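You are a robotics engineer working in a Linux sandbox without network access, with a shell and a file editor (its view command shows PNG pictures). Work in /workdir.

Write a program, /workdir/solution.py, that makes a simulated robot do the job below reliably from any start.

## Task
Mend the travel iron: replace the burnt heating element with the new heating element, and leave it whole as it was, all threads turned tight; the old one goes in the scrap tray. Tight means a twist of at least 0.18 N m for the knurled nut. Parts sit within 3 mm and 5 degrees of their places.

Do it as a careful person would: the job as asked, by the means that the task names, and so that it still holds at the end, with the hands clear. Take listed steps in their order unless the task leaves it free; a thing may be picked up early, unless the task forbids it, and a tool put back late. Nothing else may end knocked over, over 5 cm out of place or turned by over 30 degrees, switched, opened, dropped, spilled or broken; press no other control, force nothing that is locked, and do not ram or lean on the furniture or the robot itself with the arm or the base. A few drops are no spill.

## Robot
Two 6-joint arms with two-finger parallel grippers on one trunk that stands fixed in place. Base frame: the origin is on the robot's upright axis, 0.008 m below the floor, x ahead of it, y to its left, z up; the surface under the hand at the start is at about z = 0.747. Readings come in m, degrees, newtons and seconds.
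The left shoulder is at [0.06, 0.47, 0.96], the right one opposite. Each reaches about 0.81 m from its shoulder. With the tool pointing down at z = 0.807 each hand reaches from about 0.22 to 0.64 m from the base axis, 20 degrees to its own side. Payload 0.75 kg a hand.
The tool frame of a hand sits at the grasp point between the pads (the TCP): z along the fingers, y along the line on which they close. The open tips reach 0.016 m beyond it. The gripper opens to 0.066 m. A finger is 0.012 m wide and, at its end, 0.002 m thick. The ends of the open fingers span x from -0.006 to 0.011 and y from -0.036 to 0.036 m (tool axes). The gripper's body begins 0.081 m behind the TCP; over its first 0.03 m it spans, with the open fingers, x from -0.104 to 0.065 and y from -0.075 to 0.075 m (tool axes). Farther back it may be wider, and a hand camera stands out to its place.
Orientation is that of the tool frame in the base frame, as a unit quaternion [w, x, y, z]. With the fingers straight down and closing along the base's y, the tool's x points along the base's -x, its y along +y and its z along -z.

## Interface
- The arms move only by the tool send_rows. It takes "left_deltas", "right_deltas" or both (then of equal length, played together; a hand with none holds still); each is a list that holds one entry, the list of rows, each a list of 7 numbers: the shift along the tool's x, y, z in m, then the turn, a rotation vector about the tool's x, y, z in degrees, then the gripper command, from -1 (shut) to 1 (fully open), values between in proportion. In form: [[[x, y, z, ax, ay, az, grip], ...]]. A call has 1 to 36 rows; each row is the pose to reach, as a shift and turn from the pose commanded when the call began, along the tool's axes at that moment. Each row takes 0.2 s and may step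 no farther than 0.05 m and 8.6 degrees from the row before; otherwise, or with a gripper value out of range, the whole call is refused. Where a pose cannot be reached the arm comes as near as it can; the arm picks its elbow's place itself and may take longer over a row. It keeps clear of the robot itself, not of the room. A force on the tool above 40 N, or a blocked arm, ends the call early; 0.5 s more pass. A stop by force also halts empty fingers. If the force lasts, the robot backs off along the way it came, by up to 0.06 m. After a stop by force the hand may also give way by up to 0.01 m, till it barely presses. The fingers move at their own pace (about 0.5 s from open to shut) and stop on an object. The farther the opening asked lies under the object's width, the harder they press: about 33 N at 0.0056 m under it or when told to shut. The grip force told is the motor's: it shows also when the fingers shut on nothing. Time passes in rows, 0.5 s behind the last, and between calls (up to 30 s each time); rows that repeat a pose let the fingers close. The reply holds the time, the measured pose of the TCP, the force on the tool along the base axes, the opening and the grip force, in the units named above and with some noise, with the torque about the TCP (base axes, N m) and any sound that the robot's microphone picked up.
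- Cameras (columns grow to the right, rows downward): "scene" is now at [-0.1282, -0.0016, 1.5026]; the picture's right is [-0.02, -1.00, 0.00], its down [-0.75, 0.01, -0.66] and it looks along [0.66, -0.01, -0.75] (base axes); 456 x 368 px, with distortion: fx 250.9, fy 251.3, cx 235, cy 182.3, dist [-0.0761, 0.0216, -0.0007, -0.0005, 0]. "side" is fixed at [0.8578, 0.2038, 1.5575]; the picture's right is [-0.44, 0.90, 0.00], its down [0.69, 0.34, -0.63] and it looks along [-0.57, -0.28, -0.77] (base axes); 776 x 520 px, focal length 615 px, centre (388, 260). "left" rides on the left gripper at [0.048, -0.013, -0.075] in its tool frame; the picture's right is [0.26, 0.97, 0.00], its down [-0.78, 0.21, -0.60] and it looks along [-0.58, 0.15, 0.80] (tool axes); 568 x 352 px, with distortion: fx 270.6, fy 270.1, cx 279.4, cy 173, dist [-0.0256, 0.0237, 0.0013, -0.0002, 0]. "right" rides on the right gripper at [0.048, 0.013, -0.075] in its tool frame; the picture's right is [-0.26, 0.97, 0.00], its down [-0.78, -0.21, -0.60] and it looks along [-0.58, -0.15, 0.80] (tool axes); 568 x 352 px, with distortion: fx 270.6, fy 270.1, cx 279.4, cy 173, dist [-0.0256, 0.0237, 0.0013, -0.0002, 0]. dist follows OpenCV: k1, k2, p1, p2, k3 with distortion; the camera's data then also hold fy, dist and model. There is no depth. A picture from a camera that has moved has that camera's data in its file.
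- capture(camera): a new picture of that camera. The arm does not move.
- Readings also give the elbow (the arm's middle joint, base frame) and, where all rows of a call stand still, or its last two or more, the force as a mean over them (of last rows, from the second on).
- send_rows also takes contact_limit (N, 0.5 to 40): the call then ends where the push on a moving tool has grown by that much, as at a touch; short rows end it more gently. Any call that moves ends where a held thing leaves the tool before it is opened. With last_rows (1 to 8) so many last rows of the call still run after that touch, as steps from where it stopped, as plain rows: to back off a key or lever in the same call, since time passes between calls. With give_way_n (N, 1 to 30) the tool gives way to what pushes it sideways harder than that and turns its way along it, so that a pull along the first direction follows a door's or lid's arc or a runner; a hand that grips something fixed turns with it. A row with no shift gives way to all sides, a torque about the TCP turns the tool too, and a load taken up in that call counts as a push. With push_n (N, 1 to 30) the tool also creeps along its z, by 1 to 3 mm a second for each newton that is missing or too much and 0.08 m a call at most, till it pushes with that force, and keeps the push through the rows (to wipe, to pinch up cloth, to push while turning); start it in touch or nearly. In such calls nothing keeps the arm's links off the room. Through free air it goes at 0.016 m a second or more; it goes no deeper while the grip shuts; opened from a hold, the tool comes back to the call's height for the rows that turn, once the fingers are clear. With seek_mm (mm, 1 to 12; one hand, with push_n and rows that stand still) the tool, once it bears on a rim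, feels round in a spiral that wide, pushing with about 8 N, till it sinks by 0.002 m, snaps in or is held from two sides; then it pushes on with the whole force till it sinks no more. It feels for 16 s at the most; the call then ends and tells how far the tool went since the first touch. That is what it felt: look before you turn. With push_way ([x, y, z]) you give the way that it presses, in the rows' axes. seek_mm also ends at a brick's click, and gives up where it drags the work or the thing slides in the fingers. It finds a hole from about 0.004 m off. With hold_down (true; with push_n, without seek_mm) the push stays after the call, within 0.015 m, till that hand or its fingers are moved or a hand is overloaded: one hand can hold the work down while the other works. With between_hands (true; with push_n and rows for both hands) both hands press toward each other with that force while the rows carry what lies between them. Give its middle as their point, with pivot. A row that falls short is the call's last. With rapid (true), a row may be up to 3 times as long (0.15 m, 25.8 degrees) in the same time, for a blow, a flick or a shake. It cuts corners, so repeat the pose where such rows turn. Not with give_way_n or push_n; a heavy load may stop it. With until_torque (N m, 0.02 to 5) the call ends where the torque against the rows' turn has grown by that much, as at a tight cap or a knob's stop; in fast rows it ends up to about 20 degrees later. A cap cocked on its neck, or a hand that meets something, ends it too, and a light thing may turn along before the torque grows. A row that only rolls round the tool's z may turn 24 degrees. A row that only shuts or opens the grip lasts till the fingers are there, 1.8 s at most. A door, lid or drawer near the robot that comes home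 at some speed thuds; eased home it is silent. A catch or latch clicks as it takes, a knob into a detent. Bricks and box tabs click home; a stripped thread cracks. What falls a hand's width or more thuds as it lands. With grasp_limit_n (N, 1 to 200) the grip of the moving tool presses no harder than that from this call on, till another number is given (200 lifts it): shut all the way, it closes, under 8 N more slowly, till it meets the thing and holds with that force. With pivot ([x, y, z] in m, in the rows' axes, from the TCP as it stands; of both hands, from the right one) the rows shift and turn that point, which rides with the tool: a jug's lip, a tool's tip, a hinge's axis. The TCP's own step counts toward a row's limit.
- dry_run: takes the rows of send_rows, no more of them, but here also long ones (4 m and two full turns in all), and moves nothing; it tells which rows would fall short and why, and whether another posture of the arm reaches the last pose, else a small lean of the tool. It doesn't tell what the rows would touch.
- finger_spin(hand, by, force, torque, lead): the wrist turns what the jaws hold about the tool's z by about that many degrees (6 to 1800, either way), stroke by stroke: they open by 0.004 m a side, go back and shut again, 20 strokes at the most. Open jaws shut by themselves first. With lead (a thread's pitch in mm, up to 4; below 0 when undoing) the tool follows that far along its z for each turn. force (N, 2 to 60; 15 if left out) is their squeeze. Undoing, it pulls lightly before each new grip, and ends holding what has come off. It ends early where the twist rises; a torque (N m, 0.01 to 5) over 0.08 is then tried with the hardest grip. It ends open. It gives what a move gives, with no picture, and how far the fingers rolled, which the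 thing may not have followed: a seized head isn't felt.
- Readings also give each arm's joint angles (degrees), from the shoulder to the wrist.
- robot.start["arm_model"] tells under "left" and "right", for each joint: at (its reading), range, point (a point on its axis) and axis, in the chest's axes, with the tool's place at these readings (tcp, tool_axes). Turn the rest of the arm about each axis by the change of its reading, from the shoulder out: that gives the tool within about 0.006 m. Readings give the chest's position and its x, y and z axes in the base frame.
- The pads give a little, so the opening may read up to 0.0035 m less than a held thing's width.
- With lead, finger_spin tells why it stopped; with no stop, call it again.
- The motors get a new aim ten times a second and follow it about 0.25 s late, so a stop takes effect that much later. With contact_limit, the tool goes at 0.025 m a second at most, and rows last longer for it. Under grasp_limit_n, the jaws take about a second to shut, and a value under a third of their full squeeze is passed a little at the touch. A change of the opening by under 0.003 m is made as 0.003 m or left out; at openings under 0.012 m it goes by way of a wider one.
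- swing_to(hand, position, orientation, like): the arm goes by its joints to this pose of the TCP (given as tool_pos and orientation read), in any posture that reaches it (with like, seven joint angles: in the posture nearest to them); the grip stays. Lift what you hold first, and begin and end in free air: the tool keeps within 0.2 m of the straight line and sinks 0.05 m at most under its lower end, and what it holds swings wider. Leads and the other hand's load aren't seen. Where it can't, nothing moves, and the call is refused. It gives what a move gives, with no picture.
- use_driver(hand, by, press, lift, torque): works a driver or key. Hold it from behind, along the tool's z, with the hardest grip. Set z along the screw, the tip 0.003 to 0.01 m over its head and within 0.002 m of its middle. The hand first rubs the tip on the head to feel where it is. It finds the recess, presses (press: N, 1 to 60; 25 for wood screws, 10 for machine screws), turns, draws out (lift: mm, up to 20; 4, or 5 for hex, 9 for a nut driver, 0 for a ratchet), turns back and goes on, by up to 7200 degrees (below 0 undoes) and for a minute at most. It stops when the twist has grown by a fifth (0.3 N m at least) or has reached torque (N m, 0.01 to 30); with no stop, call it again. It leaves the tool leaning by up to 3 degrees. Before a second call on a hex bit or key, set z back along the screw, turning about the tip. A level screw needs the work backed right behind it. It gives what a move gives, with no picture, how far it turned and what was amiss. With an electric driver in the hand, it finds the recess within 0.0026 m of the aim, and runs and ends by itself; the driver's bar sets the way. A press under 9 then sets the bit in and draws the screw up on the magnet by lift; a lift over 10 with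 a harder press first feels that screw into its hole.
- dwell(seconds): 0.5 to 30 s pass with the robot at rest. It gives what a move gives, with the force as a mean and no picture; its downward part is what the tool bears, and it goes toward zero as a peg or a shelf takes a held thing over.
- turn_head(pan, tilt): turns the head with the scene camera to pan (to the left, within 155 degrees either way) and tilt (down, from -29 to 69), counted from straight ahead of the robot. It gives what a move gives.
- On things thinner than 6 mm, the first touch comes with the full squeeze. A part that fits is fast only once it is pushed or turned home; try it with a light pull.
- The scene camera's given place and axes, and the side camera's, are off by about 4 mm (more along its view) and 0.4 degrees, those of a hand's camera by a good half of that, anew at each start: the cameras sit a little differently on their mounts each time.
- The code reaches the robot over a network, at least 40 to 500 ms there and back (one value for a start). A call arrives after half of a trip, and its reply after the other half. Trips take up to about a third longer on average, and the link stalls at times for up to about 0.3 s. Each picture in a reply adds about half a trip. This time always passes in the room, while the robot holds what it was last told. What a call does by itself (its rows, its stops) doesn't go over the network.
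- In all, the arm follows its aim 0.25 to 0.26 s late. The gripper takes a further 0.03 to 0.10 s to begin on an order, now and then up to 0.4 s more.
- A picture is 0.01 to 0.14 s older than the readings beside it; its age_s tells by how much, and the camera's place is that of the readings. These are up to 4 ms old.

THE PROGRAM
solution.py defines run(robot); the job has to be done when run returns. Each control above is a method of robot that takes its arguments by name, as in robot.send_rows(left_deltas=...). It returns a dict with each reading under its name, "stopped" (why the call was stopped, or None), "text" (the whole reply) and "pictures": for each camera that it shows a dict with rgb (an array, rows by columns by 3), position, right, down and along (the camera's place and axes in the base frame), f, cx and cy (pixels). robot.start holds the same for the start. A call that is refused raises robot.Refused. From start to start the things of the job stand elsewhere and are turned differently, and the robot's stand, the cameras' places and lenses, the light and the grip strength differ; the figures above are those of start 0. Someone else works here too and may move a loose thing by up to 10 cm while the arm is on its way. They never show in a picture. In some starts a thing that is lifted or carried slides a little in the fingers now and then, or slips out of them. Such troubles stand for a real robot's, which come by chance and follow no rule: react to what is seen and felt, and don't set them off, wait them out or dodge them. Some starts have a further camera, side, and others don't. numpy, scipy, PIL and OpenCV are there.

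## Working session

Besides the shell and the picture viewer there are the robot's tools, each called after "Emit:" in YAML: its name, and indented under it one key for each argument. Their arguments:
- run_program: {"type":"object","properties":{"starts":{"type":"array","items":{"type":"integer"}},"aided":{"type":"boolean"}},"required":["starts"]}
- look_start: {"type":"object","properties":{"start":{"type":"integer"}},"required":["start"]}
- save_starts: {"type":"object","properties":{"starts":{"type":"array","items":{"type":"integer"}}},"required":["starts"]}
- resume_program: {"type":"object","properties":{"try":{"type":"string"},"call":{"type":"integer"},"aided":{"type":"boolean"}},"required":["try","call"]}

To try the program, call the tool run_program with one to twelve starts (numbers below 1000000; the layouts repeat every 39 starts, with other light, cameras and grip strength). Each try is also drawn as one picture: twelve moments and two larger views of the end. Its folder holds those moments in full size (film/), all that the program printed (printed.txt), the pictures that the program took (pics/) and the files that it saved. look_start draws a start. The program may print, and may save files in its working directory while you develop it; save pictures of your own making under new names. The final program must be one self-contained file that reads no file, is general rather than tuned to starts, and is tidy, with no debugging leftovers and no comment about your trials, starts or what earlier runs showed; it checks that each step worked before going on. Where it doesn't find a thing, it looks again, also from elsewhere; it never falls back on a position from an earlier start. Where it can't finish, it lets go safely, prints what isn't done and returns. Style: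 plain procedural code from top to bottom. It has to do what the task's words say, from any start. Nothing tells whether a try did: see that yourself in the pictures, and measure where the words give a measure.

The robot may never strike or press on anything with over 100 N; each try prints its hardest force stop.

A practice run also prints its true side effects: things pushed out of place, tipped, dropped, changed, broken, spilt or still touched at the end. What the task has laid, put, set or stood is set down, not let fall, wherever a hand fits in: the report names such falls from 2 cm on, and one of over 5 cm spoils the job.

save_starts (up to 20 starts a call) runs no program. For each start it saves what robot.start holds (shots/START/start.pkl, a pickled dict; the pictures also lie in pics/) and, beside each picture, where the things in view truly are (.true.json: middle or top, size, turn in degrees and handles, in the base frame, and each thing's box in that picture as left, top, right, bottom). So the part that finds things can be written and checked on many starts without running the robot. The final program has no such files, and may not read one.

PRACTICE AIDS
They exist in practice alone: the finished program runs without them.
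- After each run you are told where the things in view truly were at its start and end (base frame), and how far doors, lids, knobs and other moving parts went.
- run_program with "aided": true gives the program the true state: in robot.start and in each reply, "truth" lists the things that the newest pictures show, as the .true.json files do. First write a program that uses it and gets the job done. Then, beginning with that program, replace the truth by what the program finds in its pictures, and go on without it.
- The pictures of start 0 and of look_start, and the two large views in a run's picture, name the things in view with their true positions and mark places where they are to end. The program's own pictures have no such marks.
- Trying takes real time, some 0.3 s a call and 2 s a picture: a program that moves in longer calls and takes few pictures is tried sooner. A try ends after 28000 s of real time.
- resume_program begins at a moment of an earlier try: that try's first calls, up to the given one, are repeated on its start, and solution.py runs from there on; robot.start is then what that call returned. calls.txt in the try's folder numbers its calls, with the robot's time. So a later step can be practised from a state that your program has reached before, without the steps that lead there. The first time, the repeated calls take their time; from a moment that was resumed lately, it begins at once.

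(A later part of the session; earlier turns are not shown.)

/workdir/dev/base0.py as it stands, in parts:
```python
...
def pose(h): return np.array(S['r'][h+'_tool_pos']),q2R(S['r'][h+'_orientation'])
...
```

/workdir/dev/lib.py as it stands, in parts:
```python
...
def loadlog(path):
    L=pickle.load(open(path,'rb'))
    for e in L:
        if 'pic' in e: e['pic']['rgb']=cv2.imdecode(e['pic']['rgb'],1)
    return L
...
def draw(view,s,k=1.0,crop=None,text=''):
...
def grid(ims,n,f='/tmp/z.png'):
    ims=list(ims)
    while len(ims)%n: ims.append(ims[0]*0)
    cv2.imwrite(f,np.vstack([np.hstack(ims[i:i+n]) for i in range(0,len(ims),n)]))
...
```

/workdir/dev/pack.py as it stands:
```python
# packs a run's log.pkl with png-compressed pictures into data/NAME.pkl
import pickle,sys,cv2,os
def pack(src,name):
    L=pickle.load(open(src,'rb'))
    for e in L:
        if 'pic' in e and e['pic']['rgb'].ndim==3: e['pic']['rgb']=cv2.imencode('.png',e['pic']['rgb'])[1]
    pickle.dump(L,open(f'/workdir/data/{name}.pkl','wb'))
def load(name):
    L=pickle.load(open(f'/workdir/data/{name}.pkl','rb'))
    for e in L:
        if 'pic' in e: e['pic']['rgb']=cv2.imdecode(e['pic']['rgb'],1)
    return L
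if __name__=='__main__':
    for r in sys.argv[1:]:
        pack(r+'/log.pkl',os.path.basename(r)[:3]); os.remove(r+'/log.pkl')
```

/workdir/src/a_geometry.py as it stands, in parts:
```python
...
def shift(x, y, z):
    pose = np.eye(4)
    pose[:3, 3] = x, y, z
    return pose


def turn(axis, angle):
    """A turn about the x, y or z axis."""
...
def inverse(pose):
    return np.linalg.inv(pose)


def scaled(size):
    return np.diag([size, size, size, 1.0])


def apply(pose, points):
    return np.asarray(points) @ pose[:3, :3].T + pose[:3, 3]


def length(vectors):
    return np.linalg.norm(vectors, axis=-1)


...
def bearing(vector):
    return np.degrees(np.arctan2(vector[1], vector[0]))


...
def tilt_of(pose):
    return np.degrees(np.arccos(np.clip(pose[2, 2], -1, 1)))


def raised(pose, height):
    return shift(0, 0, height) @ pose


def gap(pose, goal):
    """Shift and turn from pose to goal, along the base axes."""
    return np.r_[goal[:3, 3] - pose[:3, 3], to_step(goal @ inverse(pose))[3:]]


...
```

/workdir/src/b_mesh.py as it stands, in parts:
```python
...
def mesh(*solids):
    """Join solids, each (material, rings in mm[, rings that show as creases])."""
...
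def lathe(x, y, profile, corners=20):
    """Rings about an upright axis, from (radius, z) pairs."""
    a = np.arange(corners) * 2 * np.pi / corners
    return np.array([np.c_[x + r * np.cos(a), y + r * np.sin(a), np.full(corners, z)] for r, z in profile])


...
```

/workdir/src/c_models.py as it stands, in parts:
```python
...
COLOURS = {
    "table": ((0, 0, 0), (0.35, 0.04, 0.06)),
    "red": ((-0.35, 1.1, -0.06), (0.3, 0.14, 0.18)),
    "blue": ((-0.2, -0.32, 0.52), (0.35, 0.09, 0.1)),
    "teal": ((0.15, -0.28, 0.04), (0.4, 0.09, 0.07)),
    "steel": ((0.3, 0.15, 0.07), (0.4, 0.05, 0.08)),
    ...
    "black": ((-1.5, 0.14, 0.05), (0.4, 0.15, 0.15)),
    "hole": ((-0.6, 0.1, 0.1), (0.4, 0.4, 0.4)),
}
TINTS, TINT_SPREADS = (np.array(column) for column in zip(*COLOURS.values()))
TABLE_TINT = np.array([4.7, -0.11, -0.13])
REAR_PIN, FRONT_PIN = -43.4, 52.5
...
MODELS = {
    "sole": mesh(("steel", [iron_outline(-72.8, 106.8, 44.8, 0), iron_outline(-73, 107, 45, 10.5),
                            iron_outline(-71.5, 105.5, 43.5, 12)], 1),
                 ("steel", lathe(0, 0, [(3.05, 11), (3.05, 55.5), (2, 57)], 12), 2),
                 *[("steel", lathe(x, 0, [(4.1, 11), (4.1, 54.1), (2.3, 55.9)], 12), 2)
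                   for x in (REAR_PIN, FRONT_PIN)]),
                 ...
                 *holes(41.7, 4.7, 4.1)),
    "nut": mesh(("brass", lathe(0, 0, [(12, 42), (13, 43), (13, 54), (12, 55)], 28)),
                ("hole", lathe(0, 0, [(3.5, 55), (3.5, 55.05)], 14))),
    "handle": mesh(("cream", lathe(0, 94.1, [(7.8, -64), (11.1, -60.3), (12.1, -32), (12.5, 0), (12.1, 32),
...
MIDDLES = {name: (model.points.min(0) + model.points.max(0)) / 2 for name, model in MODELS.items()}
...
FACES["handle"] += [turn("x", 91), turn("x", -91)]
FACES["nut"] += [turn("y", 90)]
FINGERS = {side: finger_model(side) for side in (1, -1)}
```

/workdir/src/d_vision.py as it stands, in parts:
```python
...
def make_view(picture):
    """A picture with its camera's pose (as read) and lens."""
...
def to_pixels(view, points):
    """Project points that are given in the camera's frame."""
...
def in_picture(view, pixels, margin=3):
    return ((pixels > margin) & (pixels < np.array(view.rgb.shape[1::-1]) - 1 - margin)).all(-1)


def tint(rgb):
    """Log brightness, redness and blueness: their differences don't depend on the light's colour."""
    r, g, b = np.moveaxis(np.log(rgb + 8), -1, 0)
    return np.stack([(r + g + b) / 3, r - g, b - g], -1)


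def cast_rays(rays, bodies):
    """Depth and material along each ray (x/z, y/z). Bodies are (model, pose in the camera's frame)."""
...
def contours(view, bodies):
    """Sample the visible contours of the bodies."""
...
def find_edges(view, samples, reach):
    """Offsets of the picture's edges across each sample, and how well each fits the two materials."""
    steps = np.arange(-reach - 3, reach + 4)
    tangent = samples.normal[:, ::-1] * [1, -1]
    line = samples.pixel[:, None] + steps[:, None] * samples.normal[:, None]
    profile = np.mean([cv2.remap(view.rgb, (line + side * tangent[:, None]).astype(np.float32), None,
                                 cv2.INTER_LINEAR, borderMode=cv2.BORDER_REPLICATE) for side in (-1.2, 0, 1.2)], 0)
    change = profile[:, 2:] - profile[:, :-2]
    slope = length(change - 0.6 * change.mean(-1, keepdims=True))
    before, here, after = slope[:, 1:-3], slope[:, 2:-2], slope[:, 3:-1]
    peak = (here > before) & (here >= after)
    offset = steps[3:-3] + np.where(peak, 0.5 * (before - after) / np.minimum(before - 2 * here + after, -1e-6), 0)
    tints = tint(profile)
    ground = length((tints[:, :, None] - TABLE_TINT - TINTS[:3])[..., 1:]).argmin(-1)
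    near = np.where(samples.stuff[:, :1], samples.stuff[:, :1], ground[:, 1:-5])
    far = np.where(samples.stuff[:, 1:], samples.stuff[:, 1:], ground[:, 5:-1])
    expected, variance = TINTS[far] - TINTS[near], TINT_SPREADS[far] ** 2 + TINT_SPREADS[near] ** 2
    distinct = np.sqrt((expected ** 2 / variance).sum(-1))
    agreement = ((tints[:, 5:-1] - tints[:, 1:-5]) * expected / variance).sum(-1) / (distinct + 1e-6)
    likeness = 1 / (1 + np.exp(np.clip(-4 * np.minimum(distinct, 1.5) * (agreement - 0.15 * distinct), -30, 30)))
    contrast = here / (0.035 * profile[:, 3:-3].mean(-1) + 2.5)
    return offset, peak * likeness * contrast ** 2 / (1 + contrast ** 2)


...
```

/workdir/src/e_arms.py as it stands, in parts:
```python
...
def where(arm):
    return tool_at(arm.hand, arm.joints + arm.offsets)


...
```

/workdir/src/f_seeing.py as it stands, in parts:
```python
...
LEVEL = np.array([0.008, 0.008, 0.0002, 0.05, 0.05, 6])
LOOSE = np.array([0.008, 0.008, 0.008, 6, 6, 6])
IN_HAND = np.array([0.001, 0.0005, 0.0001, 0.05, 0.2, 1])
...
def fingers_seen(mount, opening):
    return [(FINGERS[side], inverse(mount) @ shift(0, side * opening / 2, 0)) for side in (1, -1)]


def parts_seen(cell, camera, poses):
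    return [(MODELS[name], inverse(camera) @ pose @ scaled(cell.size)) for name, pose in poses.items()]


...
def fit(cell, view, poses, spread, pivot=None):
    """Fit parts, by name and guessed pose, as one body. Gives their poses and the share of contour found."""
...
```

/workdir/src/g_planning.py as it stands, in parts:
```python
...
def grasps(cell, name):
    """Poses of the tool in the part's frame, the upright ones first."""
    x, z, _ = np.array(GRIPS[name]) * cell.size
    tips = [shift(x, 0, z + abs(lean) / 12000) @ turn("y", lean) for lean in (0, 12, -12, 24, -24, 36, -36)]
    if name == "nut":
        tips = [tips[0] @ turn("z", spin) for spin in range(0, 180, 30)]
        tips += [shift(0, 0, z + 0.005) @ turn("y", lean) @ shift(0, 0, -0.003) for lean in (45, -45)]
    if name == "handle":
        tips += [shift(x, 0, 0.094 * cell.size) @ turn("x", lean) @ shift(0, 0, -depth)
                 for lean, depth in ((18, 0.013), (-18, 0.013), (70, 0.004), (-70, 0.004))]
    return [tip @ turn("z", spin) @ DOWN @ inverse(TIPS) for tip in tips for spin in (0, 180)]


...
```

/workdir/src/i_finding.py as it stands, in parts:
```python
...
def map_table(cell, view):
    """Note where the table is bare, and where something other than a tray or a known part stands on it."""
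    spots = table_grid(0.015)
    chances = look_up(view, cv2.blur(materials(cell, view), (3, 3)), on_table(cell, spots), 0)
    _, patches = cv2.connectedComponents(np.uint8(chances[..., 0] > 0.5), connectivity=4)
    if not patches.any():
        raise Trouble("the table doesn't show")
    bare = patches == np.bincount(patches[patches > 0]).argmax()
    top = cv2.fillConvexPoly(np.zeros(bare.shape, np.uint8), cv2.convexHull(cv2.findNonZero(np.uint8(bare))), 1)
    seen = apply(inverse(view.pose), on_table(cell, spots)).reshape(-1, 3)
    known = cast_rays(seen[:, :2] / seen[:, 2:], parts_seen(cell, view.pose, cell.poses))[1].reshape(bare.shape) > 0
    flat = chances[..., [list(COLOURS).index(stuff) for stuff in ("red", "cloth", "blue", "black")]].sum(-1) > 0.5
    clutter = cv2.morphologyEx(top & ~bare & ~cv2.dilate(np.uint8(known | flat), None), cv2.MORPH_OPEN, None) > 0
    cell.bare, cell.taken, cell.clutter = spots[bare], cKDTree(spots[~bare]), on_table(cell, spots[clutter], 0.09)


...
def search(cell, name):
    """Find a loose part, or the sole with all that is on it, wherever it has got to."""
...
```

View /tmp/z.png

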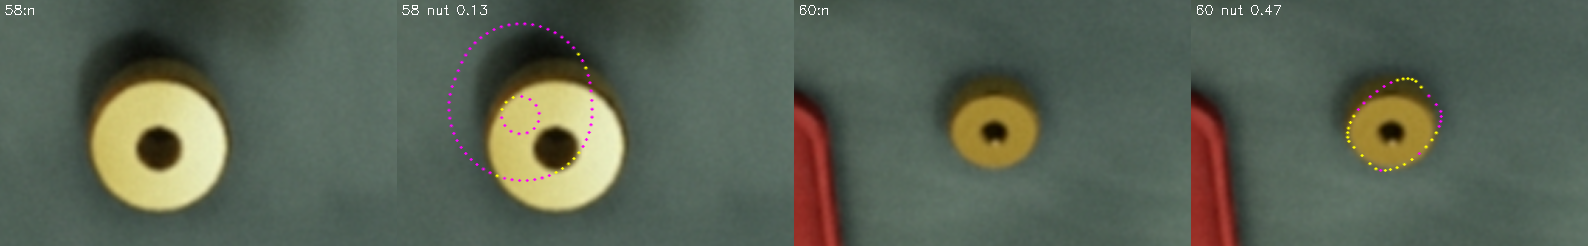

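```bash
cd /workdir && cat > dev/nutcol.py <<'E'
import sys; sys.path.insert(0,'/workdir/dev')
from lib import *
top=[];wall=[];hole=[]
for r in sorted(glob.glob('runs/01[7-9]*')+glob.glob('runs/02*')):
    L=loadlog(r+'/log.pkl')
    for i,e in enumerate(L):
        fs=[f for f in e['fits'] if 'nut' in f['poses'] and f['score']>0.55 and not f.get('quiet')]
        if not fs: continue
        f=fs[-1]; v=make_view(e['pic']); v.pose=f['camera']
        if tilt_of(f['poses']['nut'])>10: continue
        bodies=[(MODELS[n],inverse(f['camera'])@P@scaled(f['size'])) for n,P in f['poses'].items()]+[({**MODELS,**FINGERS}[k],P) for k,P in f['blinds']]
        P=inverse(f['camera'])@f['poses']['nut']@scaled(f['size']); T=tint(v.rgb)
        for out,ring in((top,lathe(0,0,[(8,55)])[0]),(wall,lathe(0,0,[(13,49)])[0]),(hole,lathe(0,0,[(1,55)])[0])):
            p=apply(P,ring/1000); d,s=cast_rays(p[:,:2]/p[:,2:],bodies); ok=(d>p[:,2]-0.001)&in_picture(v,to_pixels(v,p))
            if out is wall:
                n=(ring*[1,1,0]/13)@P[:3,:3].T; ok&=(-(n*p).sum(1)/length(p))>0.35
            if out is hole and 'sole' in f['poses']: continue
            if ok.sum()>1:
                px=np.rint(to_pixels(v,p[ok])).astype(int); out.append(np.median(T[px[:,1],px[:,0]],0)-TABLE_TINT)
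for n,a in(('top',top),('wall',wall),('hole',hole)):
    a=np.array(a); print(n,len(a),a.mean(0),a.std(0)); print(np.percentile(a,[0,5,50,95,100],axis=0).T)
L=loadlog('runs/022_start17/log.pkl'); T=tint(make_view(L[58]['pic']).rgb)-TABLE_TINT; print(T[98,258],T[98,292],T[72,276],T[98,320],T[64,272])
E
python3 dev/nutcol.py
```

```text
Traceback (most recent call last):
  File "/workdir/dev/nutcol.py", line 7, in <module>
    fs=[f for f in e['fits'] if 'nut' in f['poses'] and f['score']>0.55 and not f.get('quiet')]
                   ~^^^^^^^^
KeyError: 'fits'
```

```bash
cd /workdir && cat dev/mkviews.py dev/t_rec.py; python3 - <<'E'
import pickle
V=pickle.load(open('/workdir/data/views.pkl','rb')); print(len(V)); e=V[0]; print(type(e), e.keys() if hasattr(e,'keys') else len(e))
E
```

```text
from lib import *
out=[]
for d in sorted(glob.glob('/workdir/runs/017_start*')):
    s=int(d.split('start')[1]); L=loadlog(d+'/log.pkl'); arms={}
    _,k=true_poses(L[0]['truth']); cell=Record(size=k,poses={})
    for h in HANDS:
        E=[e for e in L if e['cam']==h]
        if not E: continue
        a=Record(stated_mount=inverse(tool(E[0]['r'],h))@make_view(E[0]['pic']).pose); fit_mount(a,[make_view(e['pic']) for e in E[:5]]); arms[h]=a
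    sc=[]
    for i,e in enumerate(L):
        if e['cam']=='scene': continue
        a=arms[e['cam']]; v=make_view(e['pic']); v.pose=tool(e['r'],e['cam'])@a.mount; v.blinds=fingers_seen(a.mount,WIDEST)
        P,_=true_poses(e['truth'],k)
        if 'sole' in e['tag']: G=[{n:P['sole'] for n in('sole','hood','nut','handle')}]
        else:
            m=shift(*MIDDLES['new element']*k); t=[t['tilt'] for t in e['truth'] if 'new' in t['name']][0]
            G=[{'new element':P['new element']@m@turn('z',az)@turn('x',t)@turn('z',-az)@inverse(m)} for az in (range(0,360,45) if t>3 else [0])]
        poses,share=max((fit(cell,v,g,LOOSE,WIDE) for g in G),key=lambda r:r[1]); sc.append(round(share,2).item())
        out.append(dict(start=s,run=d,i=i,cam=e['cam'],k=k,poses={n:inverse(v.pose)@p for n,p in poses.items()},mount=a.mount,opening=WIDEST,share=share))
    print(s,sc)
pickle.dump(out,open('/workdir/data/views.pkl','wb'))
import lib
from lib import *
from offline import truth_of
cell=Record(size=1.0,table=.74,poses={}); C=[]
lib.LOG=lambda t,m,poses:C.append((*map(float,t.split()[1:]),list(poses.values())[0]))
def rep(cell,v,names,true):
    m=shift(*MIDDLES[names[0]]); good=bad=(0,0); C.clear(); recognise(cell,v,names)
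    for s,c,p in C:
        key=lambda e:(e[0]+e[1]/2)*(e[1]>.15)
        if true is not None and length(gap(p@m,true@m)[:3])<.045 and (abs(wrap(yaw_of(p)-yaw_of(true)))<10 or names[0] in('nut','handle')): good=max(good,(s,c),key=key)
        else: bad=max(bad,(s,c),key=key)
    return '%02.0f,%02.0f/%02.0f,%02.0f'%tuple(100*x for x in good+bad)
def hv(e):
    v=make_view(e['pic']); v.blinds=fingers_seen(inverse(tool(e['r'],e['cam']))@v.pose,WIDEST); return v
if __name__=='__main__':
  for d in sorted(glob.glob('/workdir/runs/017_start*')):
    L=loadlog(d+'/log.pkl'); P,k=true_poses(list(truth_of(int(d.split('start')[1])).values())); cell.size=1
    a=[rep(cell,hv(L[i]),['sole','hood','nut','handle'],P['sole']) for i in (1,8,10)]
    cell.size=k; V=[hv(L[i]) for i in (12,14)]
    print(d[-7:],*a,'| new',*[rep(cell,v,['new element'],P['new element']) for v in V],'| absent',*[rep(cell,V[0],[n],None)[6:] for n in('hood','burnt element','nut','handle')],flush=True)
140
<class 'dict'> dict_keys(['start', 'run', 'i', 'cam', 'k', 'poses', 'mount', 'opening', 'share'])
```

```bash
cd /workdir && cat >> dev/lib.py <<'E'
def all_views(pattern='02*',old=True):
    """yields tag, view (pose, blinds set), poses, size"""
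    if old:
        cache={}
        for e in pickle.load(open('/workdir/data/views.pkl','rb')):
            if e['run'] not in cache: cache={e['run']:loadlog(e['run']+'/log.pkl')}
            v=make_view(cache[e['run']][e['i']]['pic']); v.blinds=fingers_seen(e['mount'],e['opening'])
            yield '%s:%d'%(e['run'][14:],e['i']),v,{n:v.pose@p for n,p in e['poses'].items()},e['k']
    for r in sorted(glob.glob('/workdir/runs/'+pattern)):
        for i,e in enumerate(loadlog(r+'/log.pkl')):
            fs=[f for f in e['fits'] if f['score']>0.5 and not f.get('quiet')]
            if fs:
                f=fs[-1]; yield '%s:%d'%(r[14:],i),view_of(e,f),f['poses'],f['size']
def view_of(e,f):
    v=make_view(e['pic']); v.pose=f['camera']; v.blinds=[({**MODELS,**FINGERS}[k],P) for k,P in f['blinds']]; return v
E
cat > dev/nutcol.py <<'E'
import sys; sys.path.insert(0,'/workdir/dev')
from lib import *
top=[];wall=[];hole=[]
for tag,v,poses,k in all_views('02[12]*'):
        if 'nut' not in poses or tilt_of(poses['nut'])>10: continue
        bodies=parts_seen(Record(size=k),v.pose,poses)+v.blinds
        P=inverse(v.pose)@poses['nut']@scaled(k); T=tint(v.rgb)
        for out,ring in((top,lathe(0,0,[(8,55)])[0]),(wall,lathe(0,0,[(13,49)])[0]),(hole,lathe(0,0,[(1,55)])[0])):
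            p=apply(P,ring/1000); d,s=cast_rays(p[:,:2]/p[:,2:],bodies); ok=(d>p[:,2]-0.001)&in_picture(v,to_pixels(v,p))
            if out is wall:
                n=(ring*[1,1,0]/13)@P[:3,:3].T; ok&=(-(n*p).sum(1)/length(p))>0.35
            if out is hole and 'sole' in poses: continue
            if ok.sum()>1:
                px=np.rint(to_pixels(v,p[ok])).astype(int); out.append(np.median(T[px[:,1],px[:,0]],0)-TABLE_TINT)
for n,a in(('top',top),('wall',wall),('hole',hole)):
    a=np.array(a); print(n,len(a),a.mean(0),a.std(0)); print(np.percentile(a,[0,5,50,95,100],axis=0).T)
L=loadlog('runs/022_start17/log.pkl'); T=tint(make_view(L[58]['pic']).rgb)-TABLE_TINT; print(T[98,258],T[98,292],T[72,276],T[98,320],T[64,272])
E
python3 dev/nutcol.py
```

```text
top 138 [-0.423  0.405 -0.916] [0.377 0.103 0.265]
[[-1.324 -0.988 -0.45   0.259  0.66 ]
 [ 0.098  0.215  0.433  0.543  0.592]
 [-1.717 -1.333 -0.888 -0.434 -0.107]]
wall 116 [-0.508  0.302 -0.774] [0.286 0.085 0.205]
[[-1.177 -0.974 -0.5   -0.028  0.153]
 [ 0.145  0.162  0.307  0.439  0.516]
 [-1.446 -1.191 -0.766 -0.461 -0.358]]
hole 7 [-1.066  0.281 -0.578] [0.378 0.089 0.256]
[[-1.725 -1.602 -0.903 -0.59  -0.467]
 [ 0.115  0.138  0.296  0.367  0.367]
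 [-0.854 -0.851 -0.718 -0.239 -0.236]]
[ 0.433  0.174 -0.432] [ 0.709  0.096 -0.087] [-0.859  0.31  -0.691] [-0.068 -0.048  0.025] [-1.639  0.051 -0.088]
```

```bash
cd /workdir && cp -r src old/src2 && python3 - <<'E'
import re
def sub(f,a,b):
    s=open('src/'+f).read(); assert s.count(a)==1,(f,a,s.count(a)); open('src/'+f,'w').write(s.replace(a,b))
sub('c_models.py','FACES["nut"] += [turn("y", 90)]\n','')
sub('c_models.py','TABLE_TINT = np','STUFF = Record(**{name: number for number, name in enumerate(COLOURS)})\nTABLE_TINT = np')
sub('d_vision.py','''    near = np.where(samples.stuff[:, :1], samples.stuff[:, :1], ground[:, 1:-5])
    far = np.where(samples.stuff[:, 1:], samples.stuff[:, 1:], ground[:, 5:-1])
''','''    glare = (tints[..., 0] > 5) & (tints[..., 2] > -0.6)
    sides = samples.stuff.T[..., None]
    stuff = np.where(glare & (sides == STUFF.brass), STUFF.cream, np.where(sides == STUFF.table, ground, sides))
    near, far = stuff[0, :, 1:-5], stuff[1, :, 5:-1]
''')
sub('i_finding.py','[list(COLOURS).index(stuff) for stuff in ("red", "cloth", "blue", "black")]','[STUFF.red, STUFF.cloth, STUFF.blue, STUFF.black]')
sub('i_finding.py','''    if name == "nut":
        pose = pose @ turn("z", bearing(-pose[2, :2]))
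''','')
sub('g_planning.py','''        tips += [shift(0, 0, z + 0.005) @ turn("y", lean) @ shift(0, 0, -0.003) for lean in (45, -45)]
''','')
sub('f_seeing.py','LOOSE = np','LYING = np.array([0.008, 0.008, 0.001, 0.2, 0.2, 6])\nLOOSE = np')
E
cat > dev/t_nut.py <<'E'
import sys; sys.path.insert(0,'/workdir/dev')
from lib import *
import lib
for crease in ((),(3,)):
  MODELS['nut']=mesh(("brass", lathe(0, 0, [(12, 42), (13, 43), (13, 54), (12, 55)], 28),*crease),("hole", lathe(0, 0, [(3.5, 55), (3.5, 55.05)], 14)))
  ims=[]
  for r in sorted(glob.glob('runs/02[12]*')):
    for i,e in enumerate(loadlog(r+'/log.pkl')):
        fs=[f for f in e['fits'] if list(f['poses'])==['nut']]
        if not fs: continue
        f=fs[0]; v=view_of(e,f); cell=Record(size=f['size'],stack=[],poses={})
        t=[t for t in e['truth'] if 'nut' in t['name']][0]; off=np.array([5,-.5,0] if '17' in r[8:] else [-2.4,-1.8,-2])/1e3
        g=shift(*(t['centre']+off-MIDDLES['nut']*cell.size)); out=''
        for sp in (LOOSE,LYING):
            p,s=fit(cell,v,{'nut':g},sp); m=shift(*MIDDLES['nut']); out+=' | %.2f %s t%.0f'%(s,(gap(g@m,p['nut']@m)[:3]*1e3).round(1),tilt_of(p['nut']))
        print(r[5:],i,t['tilt'],out)
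        s=contours(v,parts_seen(cell,v.pose,p)+v.blinds); o,ft=find_edges(v,s,5); near=(ft*np.exp(-.5*(o/.7)**2)).sum(1); s.support=near/(near+.15)
        c=s.pixel[s.body==0]; ims.append(draw(v,s,.5,(*c.mean(0),np.ptp(c[:,1])*2.2),str(i)))
  print()
grid(ims,6)
E
python3 dev/t_nut.py
```

```text
022_start0 29 0  | 0.69 [ 0.3  1.2 -0.7] t5 | 0.62 [ 0.1  1.2 -0.5] t0
022_start0 30 5  | 0.64 [-1.2 -0.   0.1] t2 | 0.67 [-1.3 -0.1  0.2] t0
022_start0 31 0  | 0.55 [-0.5 -0.4 -2.3] t3 | 0.52 [-1.1 -0.2 -0.4] t0
022_start0 62 0  | 0.64 [-0.2  1.1 -4.2] t10 | 0.55 [ 0.9 -0.1 -0.6] t0
022_start0 63 3  | 0.59 [-0.7  0.   0.3] t6 | 0.56 [-0.4  0.5  0.3] t0
022_start0 64 5  | 0.59 [0.3 0.9 0.8] t5 | 0.55 [0.4 1.2 0.3] t0
022_start0 65 5  | 0.59 [0.3 0.9 0.7] t5 | 0.57 [0.4 1.2 0.3] t0
022_start17 28 0  | 0.66 [-0.3 -0.  -1. ] t7 | 0.60 [-0.2 -0.1 -0.5] t0
022_start17 29 5  | 0.65 [0.4 0.1 0.1] t5 | 0.59 [0.4 0.  0.1] t0
022_start17 30 0  | 0.54 [ 0.1  0.3 -1.3] t4 | 0.56 [-0.1  0.1 -0.4] t0
022_start17 58 0  | 0.62 [ 0.3  0.2 -1.7] t2 | 0.62 [ 0.2 -0.2 -0.6] t0
022_start17 59 0  | 0.51 [ 1.9 -1.  -4.1] t1 | 0.48 [-0.4 -0.8 -0.1] t0
022_start17 60 0  | 0.63 [ 2.7  0.2 -3.9] t2 | 0.61 [ 0.6 -0.1 -0.3] t0

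022_start0 29 0  | 0.61 [0.8 1.3 0.1] t7 | 0.61 [0.4 1.2 0.2] t0
022_start0 30 5  | 0.62 [-1.3 -0.1  1.1] t5 | 0.57 [-1.5 -0.1  0.8] t0
022_start0 31 0  | 0.59 [-1.4 -0.2  1.2] t4 | 0.54 [-1.4 -0.1  0.6] t0
022_start0 62 0  | 0.53 [ 1.3 -0.4  0.3] t6 | 0.43 [ 1.  -0.3 -0. ] t0
022_start0 63 3  | 0.59 [-0.3  0.   0.6] t4 | 0.53 [-0.2  0.2  0.8] t0
022_start0 64 5  | 0.54 [0.8 0.7 1. ] t4 | 0.52 [0.5 1.1 0.7] t0
022_start0 65 5  | 0.54 [0.8 0.7 1. ] t4 | 0.52 [0.5 1.1 0.7] t0
022_start17 28 0  | 0.62 [-0.1 -0.4  0.1] t2 | 0.59 [ 0.  -0.6  0.4] t0
022_start17 29 5  | 0.59 [ 0.2 -0.   1. ] t3 | 0.54 [0.3 0.1 0.5] t0
022_start17 30 0  | 0.57 [-0.4  0.1  1.2] t4 | 0.53 [-0.3 -0.1  0.7] t0
022_start17 58 0  | 0.55 [ 0.1 -0.1 -0.6] t2 | 0.55 [-0.1 -0.4 -0.1] t0
022_start17 59 0  | 0.58 [ 0.8 -0.9 -2.5] t2 | 0.57 [-0.8 -0.7 -0.1] t0
022_start17 60 0  | 0.64 [ 1.4  0.  -1.6] t4 | 0.62 [ 0.2 -0.2 -0.1] t0
```

View /tmp/z.png

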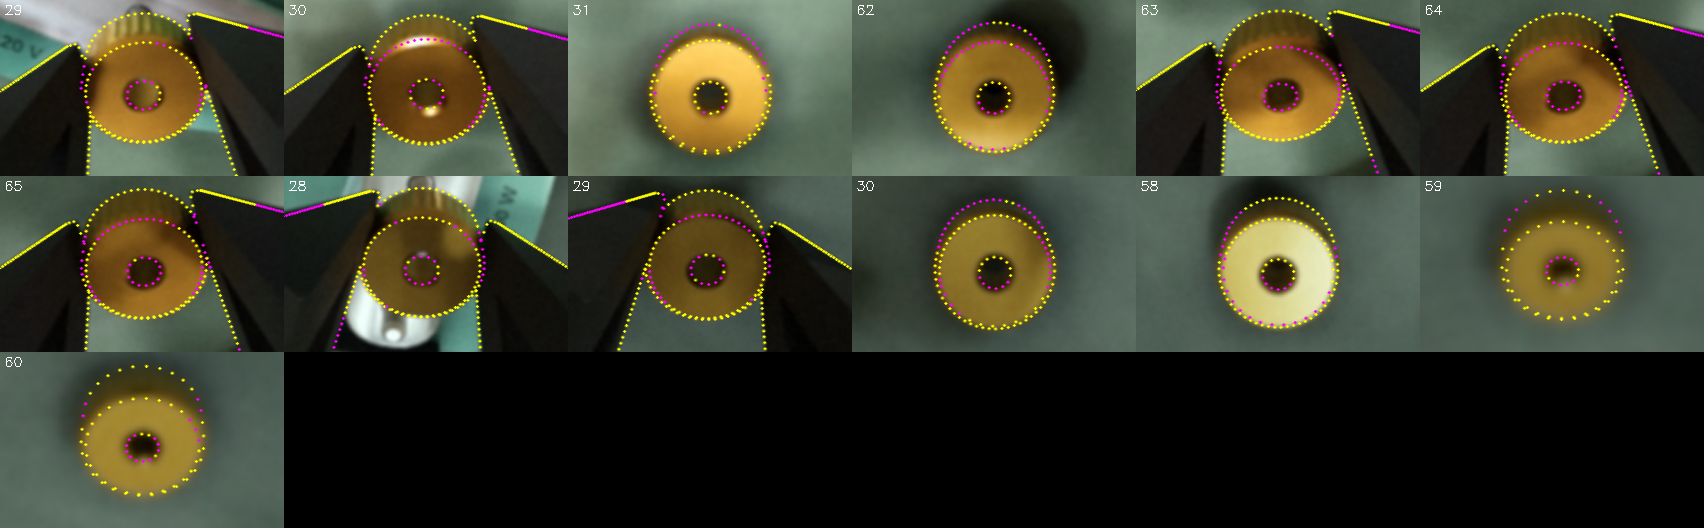

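```bash
cd /workdir && python3 - <<'E'
def sub(f,a,b):
    s=open('src/'+f).read(); assert s.count(a)==1,(f,a,s.count(a)); open('src/'+f,'w').write(s.replace(a,b))
sub('c_models.py','''    "hole": ((-0.6, 0.1, 0.1), (0.4, 0.4, 0.4)),
''','''    "hole": ((-0.6, 0.1, 0.1), (0.4, 0.4, 0.4)),
    "bore": ((-1.6, 0.35, -0.7), (0.4, 0.4, 0.6)),
''')
E
cat > dev/ed.py <<'E'
def sub(f,a,b):
    import glob
    p=glob.glob('/workdir/src/'+f+'*')[0]; s=open(p).read(); assert s.count(a)==1,(f,a,s.count(a)); open(p,'w').write(s.replace(a,b))
def fn(f,name,text):
    """replace a whole top-level function"""
    import glob,re
    p=glob.glob('/workdir/src/'+f+'*')[0]; s=open(p).read(); m=re.search(r'^def %s\(.*?(?=^\S|\Z)'%name,s,re.S|re.M); assert m,name
    open(p,'w').write(s[:m.start()]+(text.strip('\n')+'\n\n\n' if text.strip() else '')+s[m.end():])
E
cat > dev/t_nut.py <<'E'
import sys; sys.path.insert(0,'/workdir/dev')
from lib import *
D=[]
for r in sorted(glob.glob('runs/022*')):
    for i,e in enumerate(loadlog(r+'/log.pkl')):
        fs=[f for f in e['fits'] if list(f['poses'])==['nut']]
        if not fs: continue
        f=fs[0]; v=view_of(e,f); cell=Record(size=f['size'],stack=[],poses={})
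        t=[t for t in e['truth'] if 'nut' in t['name']][0]; off=np.array([5,-.5,0] if '17' in r[8:] else [-2.4,-1.8,-2])/1e3
        D.append((v,cell,shift(*(t['centre']+off-MIDDLES['nut']*cell.size))))
m=shift(*MIDDLES['nut'])
for crease,c,R,h in product(((),(2,),(3,)),(0.5,1),(12.8,13),(3.5,3.8)):
  MODELS['nut']=mesh(("brass", lathe(0, 0, [(R-c, 42), (R, 42+c), (R, 55-c), (R-c, 55)], 28),*crease),("bore", lathe(0, 0, [(h, 55), (h, 55.05)], 14)))
  o=[]
  for v,cell,g in D:
      p,s=fit(cell,v,{'nut':g},LYING); p2,s2=fit(cell,v,{'nut':g},LOOSE); o.append((s,s2,gap(g@m,p2['nut']@m)[2]*1e3,tilt_of(p2['nut'])))
  o=np.array(o); print(crease,c,R,h,o.mean(0),o.min(0)[:2],o.std(0)[2].round(2))
E
python3 dev/t_nut.py
```

```text
() 0.5 12.8 3.5 [ 0.612  0.63  -0.84   3.312] [0.555 0.556] 1.42
() 0.5 12.8 3.8 [ 0.631  0.658 -1.007  3.361] [0.567 0.588] 1.62
() 0.5 13 3.5 [ 0.602  0.634 -2.32   3.547] [0.534 0.548] 1.71
() 0.5 13 3.8 [ 0.621  0.662 -2.416  3.083] [0.554 0.589] 1.76
() 1 12.8 3.5 [0.615 0.647 0.229 3.734] [0.562 0.576] 1.47
() 1 12.8 3.8 [0.634 0.668 0.085 3.384] [0.576 0.591] 1.67
() 1 13 3.5 [ 0.614  0.645 -1.254  3.9  ] [0.541 0.545] 1.79
() 1 13 3.8 [ 0.632  0.668 -1.234  3.122] [0.563 0.582] 1.78
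(2,) 0.5 12.8 3.5 [ 0.603  0.633 -1.267  3.403] [0.513 0.587] 1.44
(2,) 0.5 12.8 3.8 [ 0.62   0.652 -1.294  3.426] [0.545 0.606] 1.53
(2,) 0.5 13 3.5 [ 0.586  0.629 -2.644  3.124] [0.517 0.586] 1.67
(2,) 0.5 13 3.8 [ 0.603  0.651 -2.633  3.148] [0.545 0.617] 1.76
(2,) 1 12.8 3.5 [ 0.587  0.63  -0.121  3.986] [0.5   0.591] 1.65
(2,) 1 12.8 3.8 [ 0.606  0.647 -0.166  3.645] [0.538 0.603] 1.72
(2,) 1 13 3.5 [ 0.582  0.628 -1.494  3.761] [0.538 0.591] 1.88
(2,) 1 13 3.8 [ 0.602  0.653 -1.64   3.649] [0.558 0.612] 2.03
(3,) 0.5 12.8 3.5 [ 0.621  0.641 -0.215  2.827] [0.538 0.598] 1.22
(3,) 0.5 12.8 3.8 [ 0.63   0.663 -0.256  3.231] [0.559 0.63 ] 1.23
(3,) 0.5 13 3.5 [ 0.623  0.644 -1.683  2.382] [0.561 0.598] 1.36
(3,) 0.5 13 3.8 [ 0.632  0.659 -1.788  3.074] [0.578 0.618] 1.41
(3,) 1 12.8 3.5 [0.559 0.604 1.79  3.397] [0.453 0.542] 1.22
(3,) 1 12.8 3.8 [0.573 0.622 1.805 3.379] [0.47  0.526] 1.24
(3,) 1 13 3.5 [0.574 0.602 0.269 3.345] [0.456 0.512] 1.16
(3,) 1 13 3.8 [0.589 0.629 0.177 3.661] [0.471 0.556] 1.31
```

```bash
cd /workdir && python3 - <<'E'
import sys; sys.path.insert(0,'dev')
from ed import *
sub('c','''lathe(0, 0, [(12, 42), (13, 43), (13, 54), (12, 55)], 28)),
                ("hole", lathe(0, 0, [(3.5, 55), (3.5, 55.05)], 14))),''','''lathe(0, 0, [(12.3, 42), (12.8, 42.5), (12.8, 54.5), (12.3, 55)], 28), 3),
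                ("bore", lathe(0, 0, [(3.8, 55), (3.8, 55.05)], 14))),''')
E
cat > dev/t_nuth.py <<'E'
import sys; sys.path.insert(0,'/workdir/dev')
from lib import *
for r in sorted(glob.glob('runs/'+sys.argv[1])):
    for i,e in enumerate(loadlog(r+'/log.pkl')):
        fs=[f for f in e['fits'] if list(f['poses'])[-1]=='nut' and 'sole' in f['poses']]
        if not fs: continue
        f=fs[0]; v=view_of(e,f); P=dict(f['poses']); cell=Record(size=f['size'],stack=list(P),poses=P)
        T={t['name'].split()[-1]:t for t in e['truth']}; true=(T['nut']['centre'][2]-T['hood']['centre'][2]-0.0195*cell.size)*1e3
        out=''
        for xy in (0,0.0003):
          for h0 in (0,0.007):
            p,s=fit(cell,v,{'nut':raised(P['sole'],h0)},np.array([xy,xy,0.004,0,0,0])); out+=' | %.2f %.1f'%(s,gap(P['sole'],p['nut'])[2]*1e3)
        print(r[5:],i,'true %.1f assumed %.1f'%(true,gap(P['sole'],P['nut'])[2]*1e3),out)
E
python3 dev/t_nuth.py '022*'
```

```text
022_start0 21 true 1.3 assumed 0.0  | 0.61 1.0 | 0.60 1.2 | 0.61 1.0 | 0.61 1.3
022_start0 22 true 1.3 assumed 1.0  | 0.56 1.3 | 0.56 1.3 | 0.58 1.3 | 0.58 1.4
022_start0 23 true 2.3 assumed 1.8  | 0.61 2.0 | 0.61 2.1 | 0.62 2.0 | 0.62 2.1
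022_start0 24 true 3.3 assumed 2.6  | 0.62 2.7 | 0.63 2.7 | 0.62 2.7 | 0.62 2.8
022_start0 25 true 4.3 assumed 3.4  | 0.56 3.6 | 0.56 3.7 | 0.61 3.6 | 0.61 3.7
022_start0 26 true 4.3 assumed 4.2  | 0.60 4.3 | 0.60 4.4 | 0.60 4.3 | 0.60 4.4
022_start0 27 true 5.3 assumed 5.0  | 0.59 5.2 | 0.59 5.2 | 0.59 5.2 | 0.59 5.3
022_start0 28 true 6.3 assumed 5.8  | 0.52 5.9 | 0.52 6.0 | 0.55 5.9 | 0.55 6.0
022_start17 21 true 2.3 assumed 0.0  | 0.68 1.3 | 0.68 1.3 | 0.68 1.4 | 0.67 1.5
022_start17 22 true 2.3 assumed 1.0  | 0.57 2.0 | 0.57 2.0 | 0.56 2.3 | 0.57 2.4
022_start17 23 true 3.3 assumed 1.8  | 0.60 2.8 | 0.60 2.8 | 0.63 3.1 | 0.63 3.2
022_start17 24 true 4.3 assumed 2.6  | 0.62 3.6 | 0.62 3.6 | 0.66 3.7 | 0.66 3.8
022_start17 25 true 5.3 assumed 3.4  | 0.53 4.4 | 0.53 4.5 | 0.61 4.8 | 0.61 4.9
022_start17 26 true 6.3 assumed 4.2  | 0.62 5.2 | 0.62 5.2 | 0.64 5.4 | 0.64 5.5
022_start17 27 true 7.3 assumed 5.0  | 0.63 6.0 | 0.63 6.0 | 0.63 6.3 | 0.63 6.4
```

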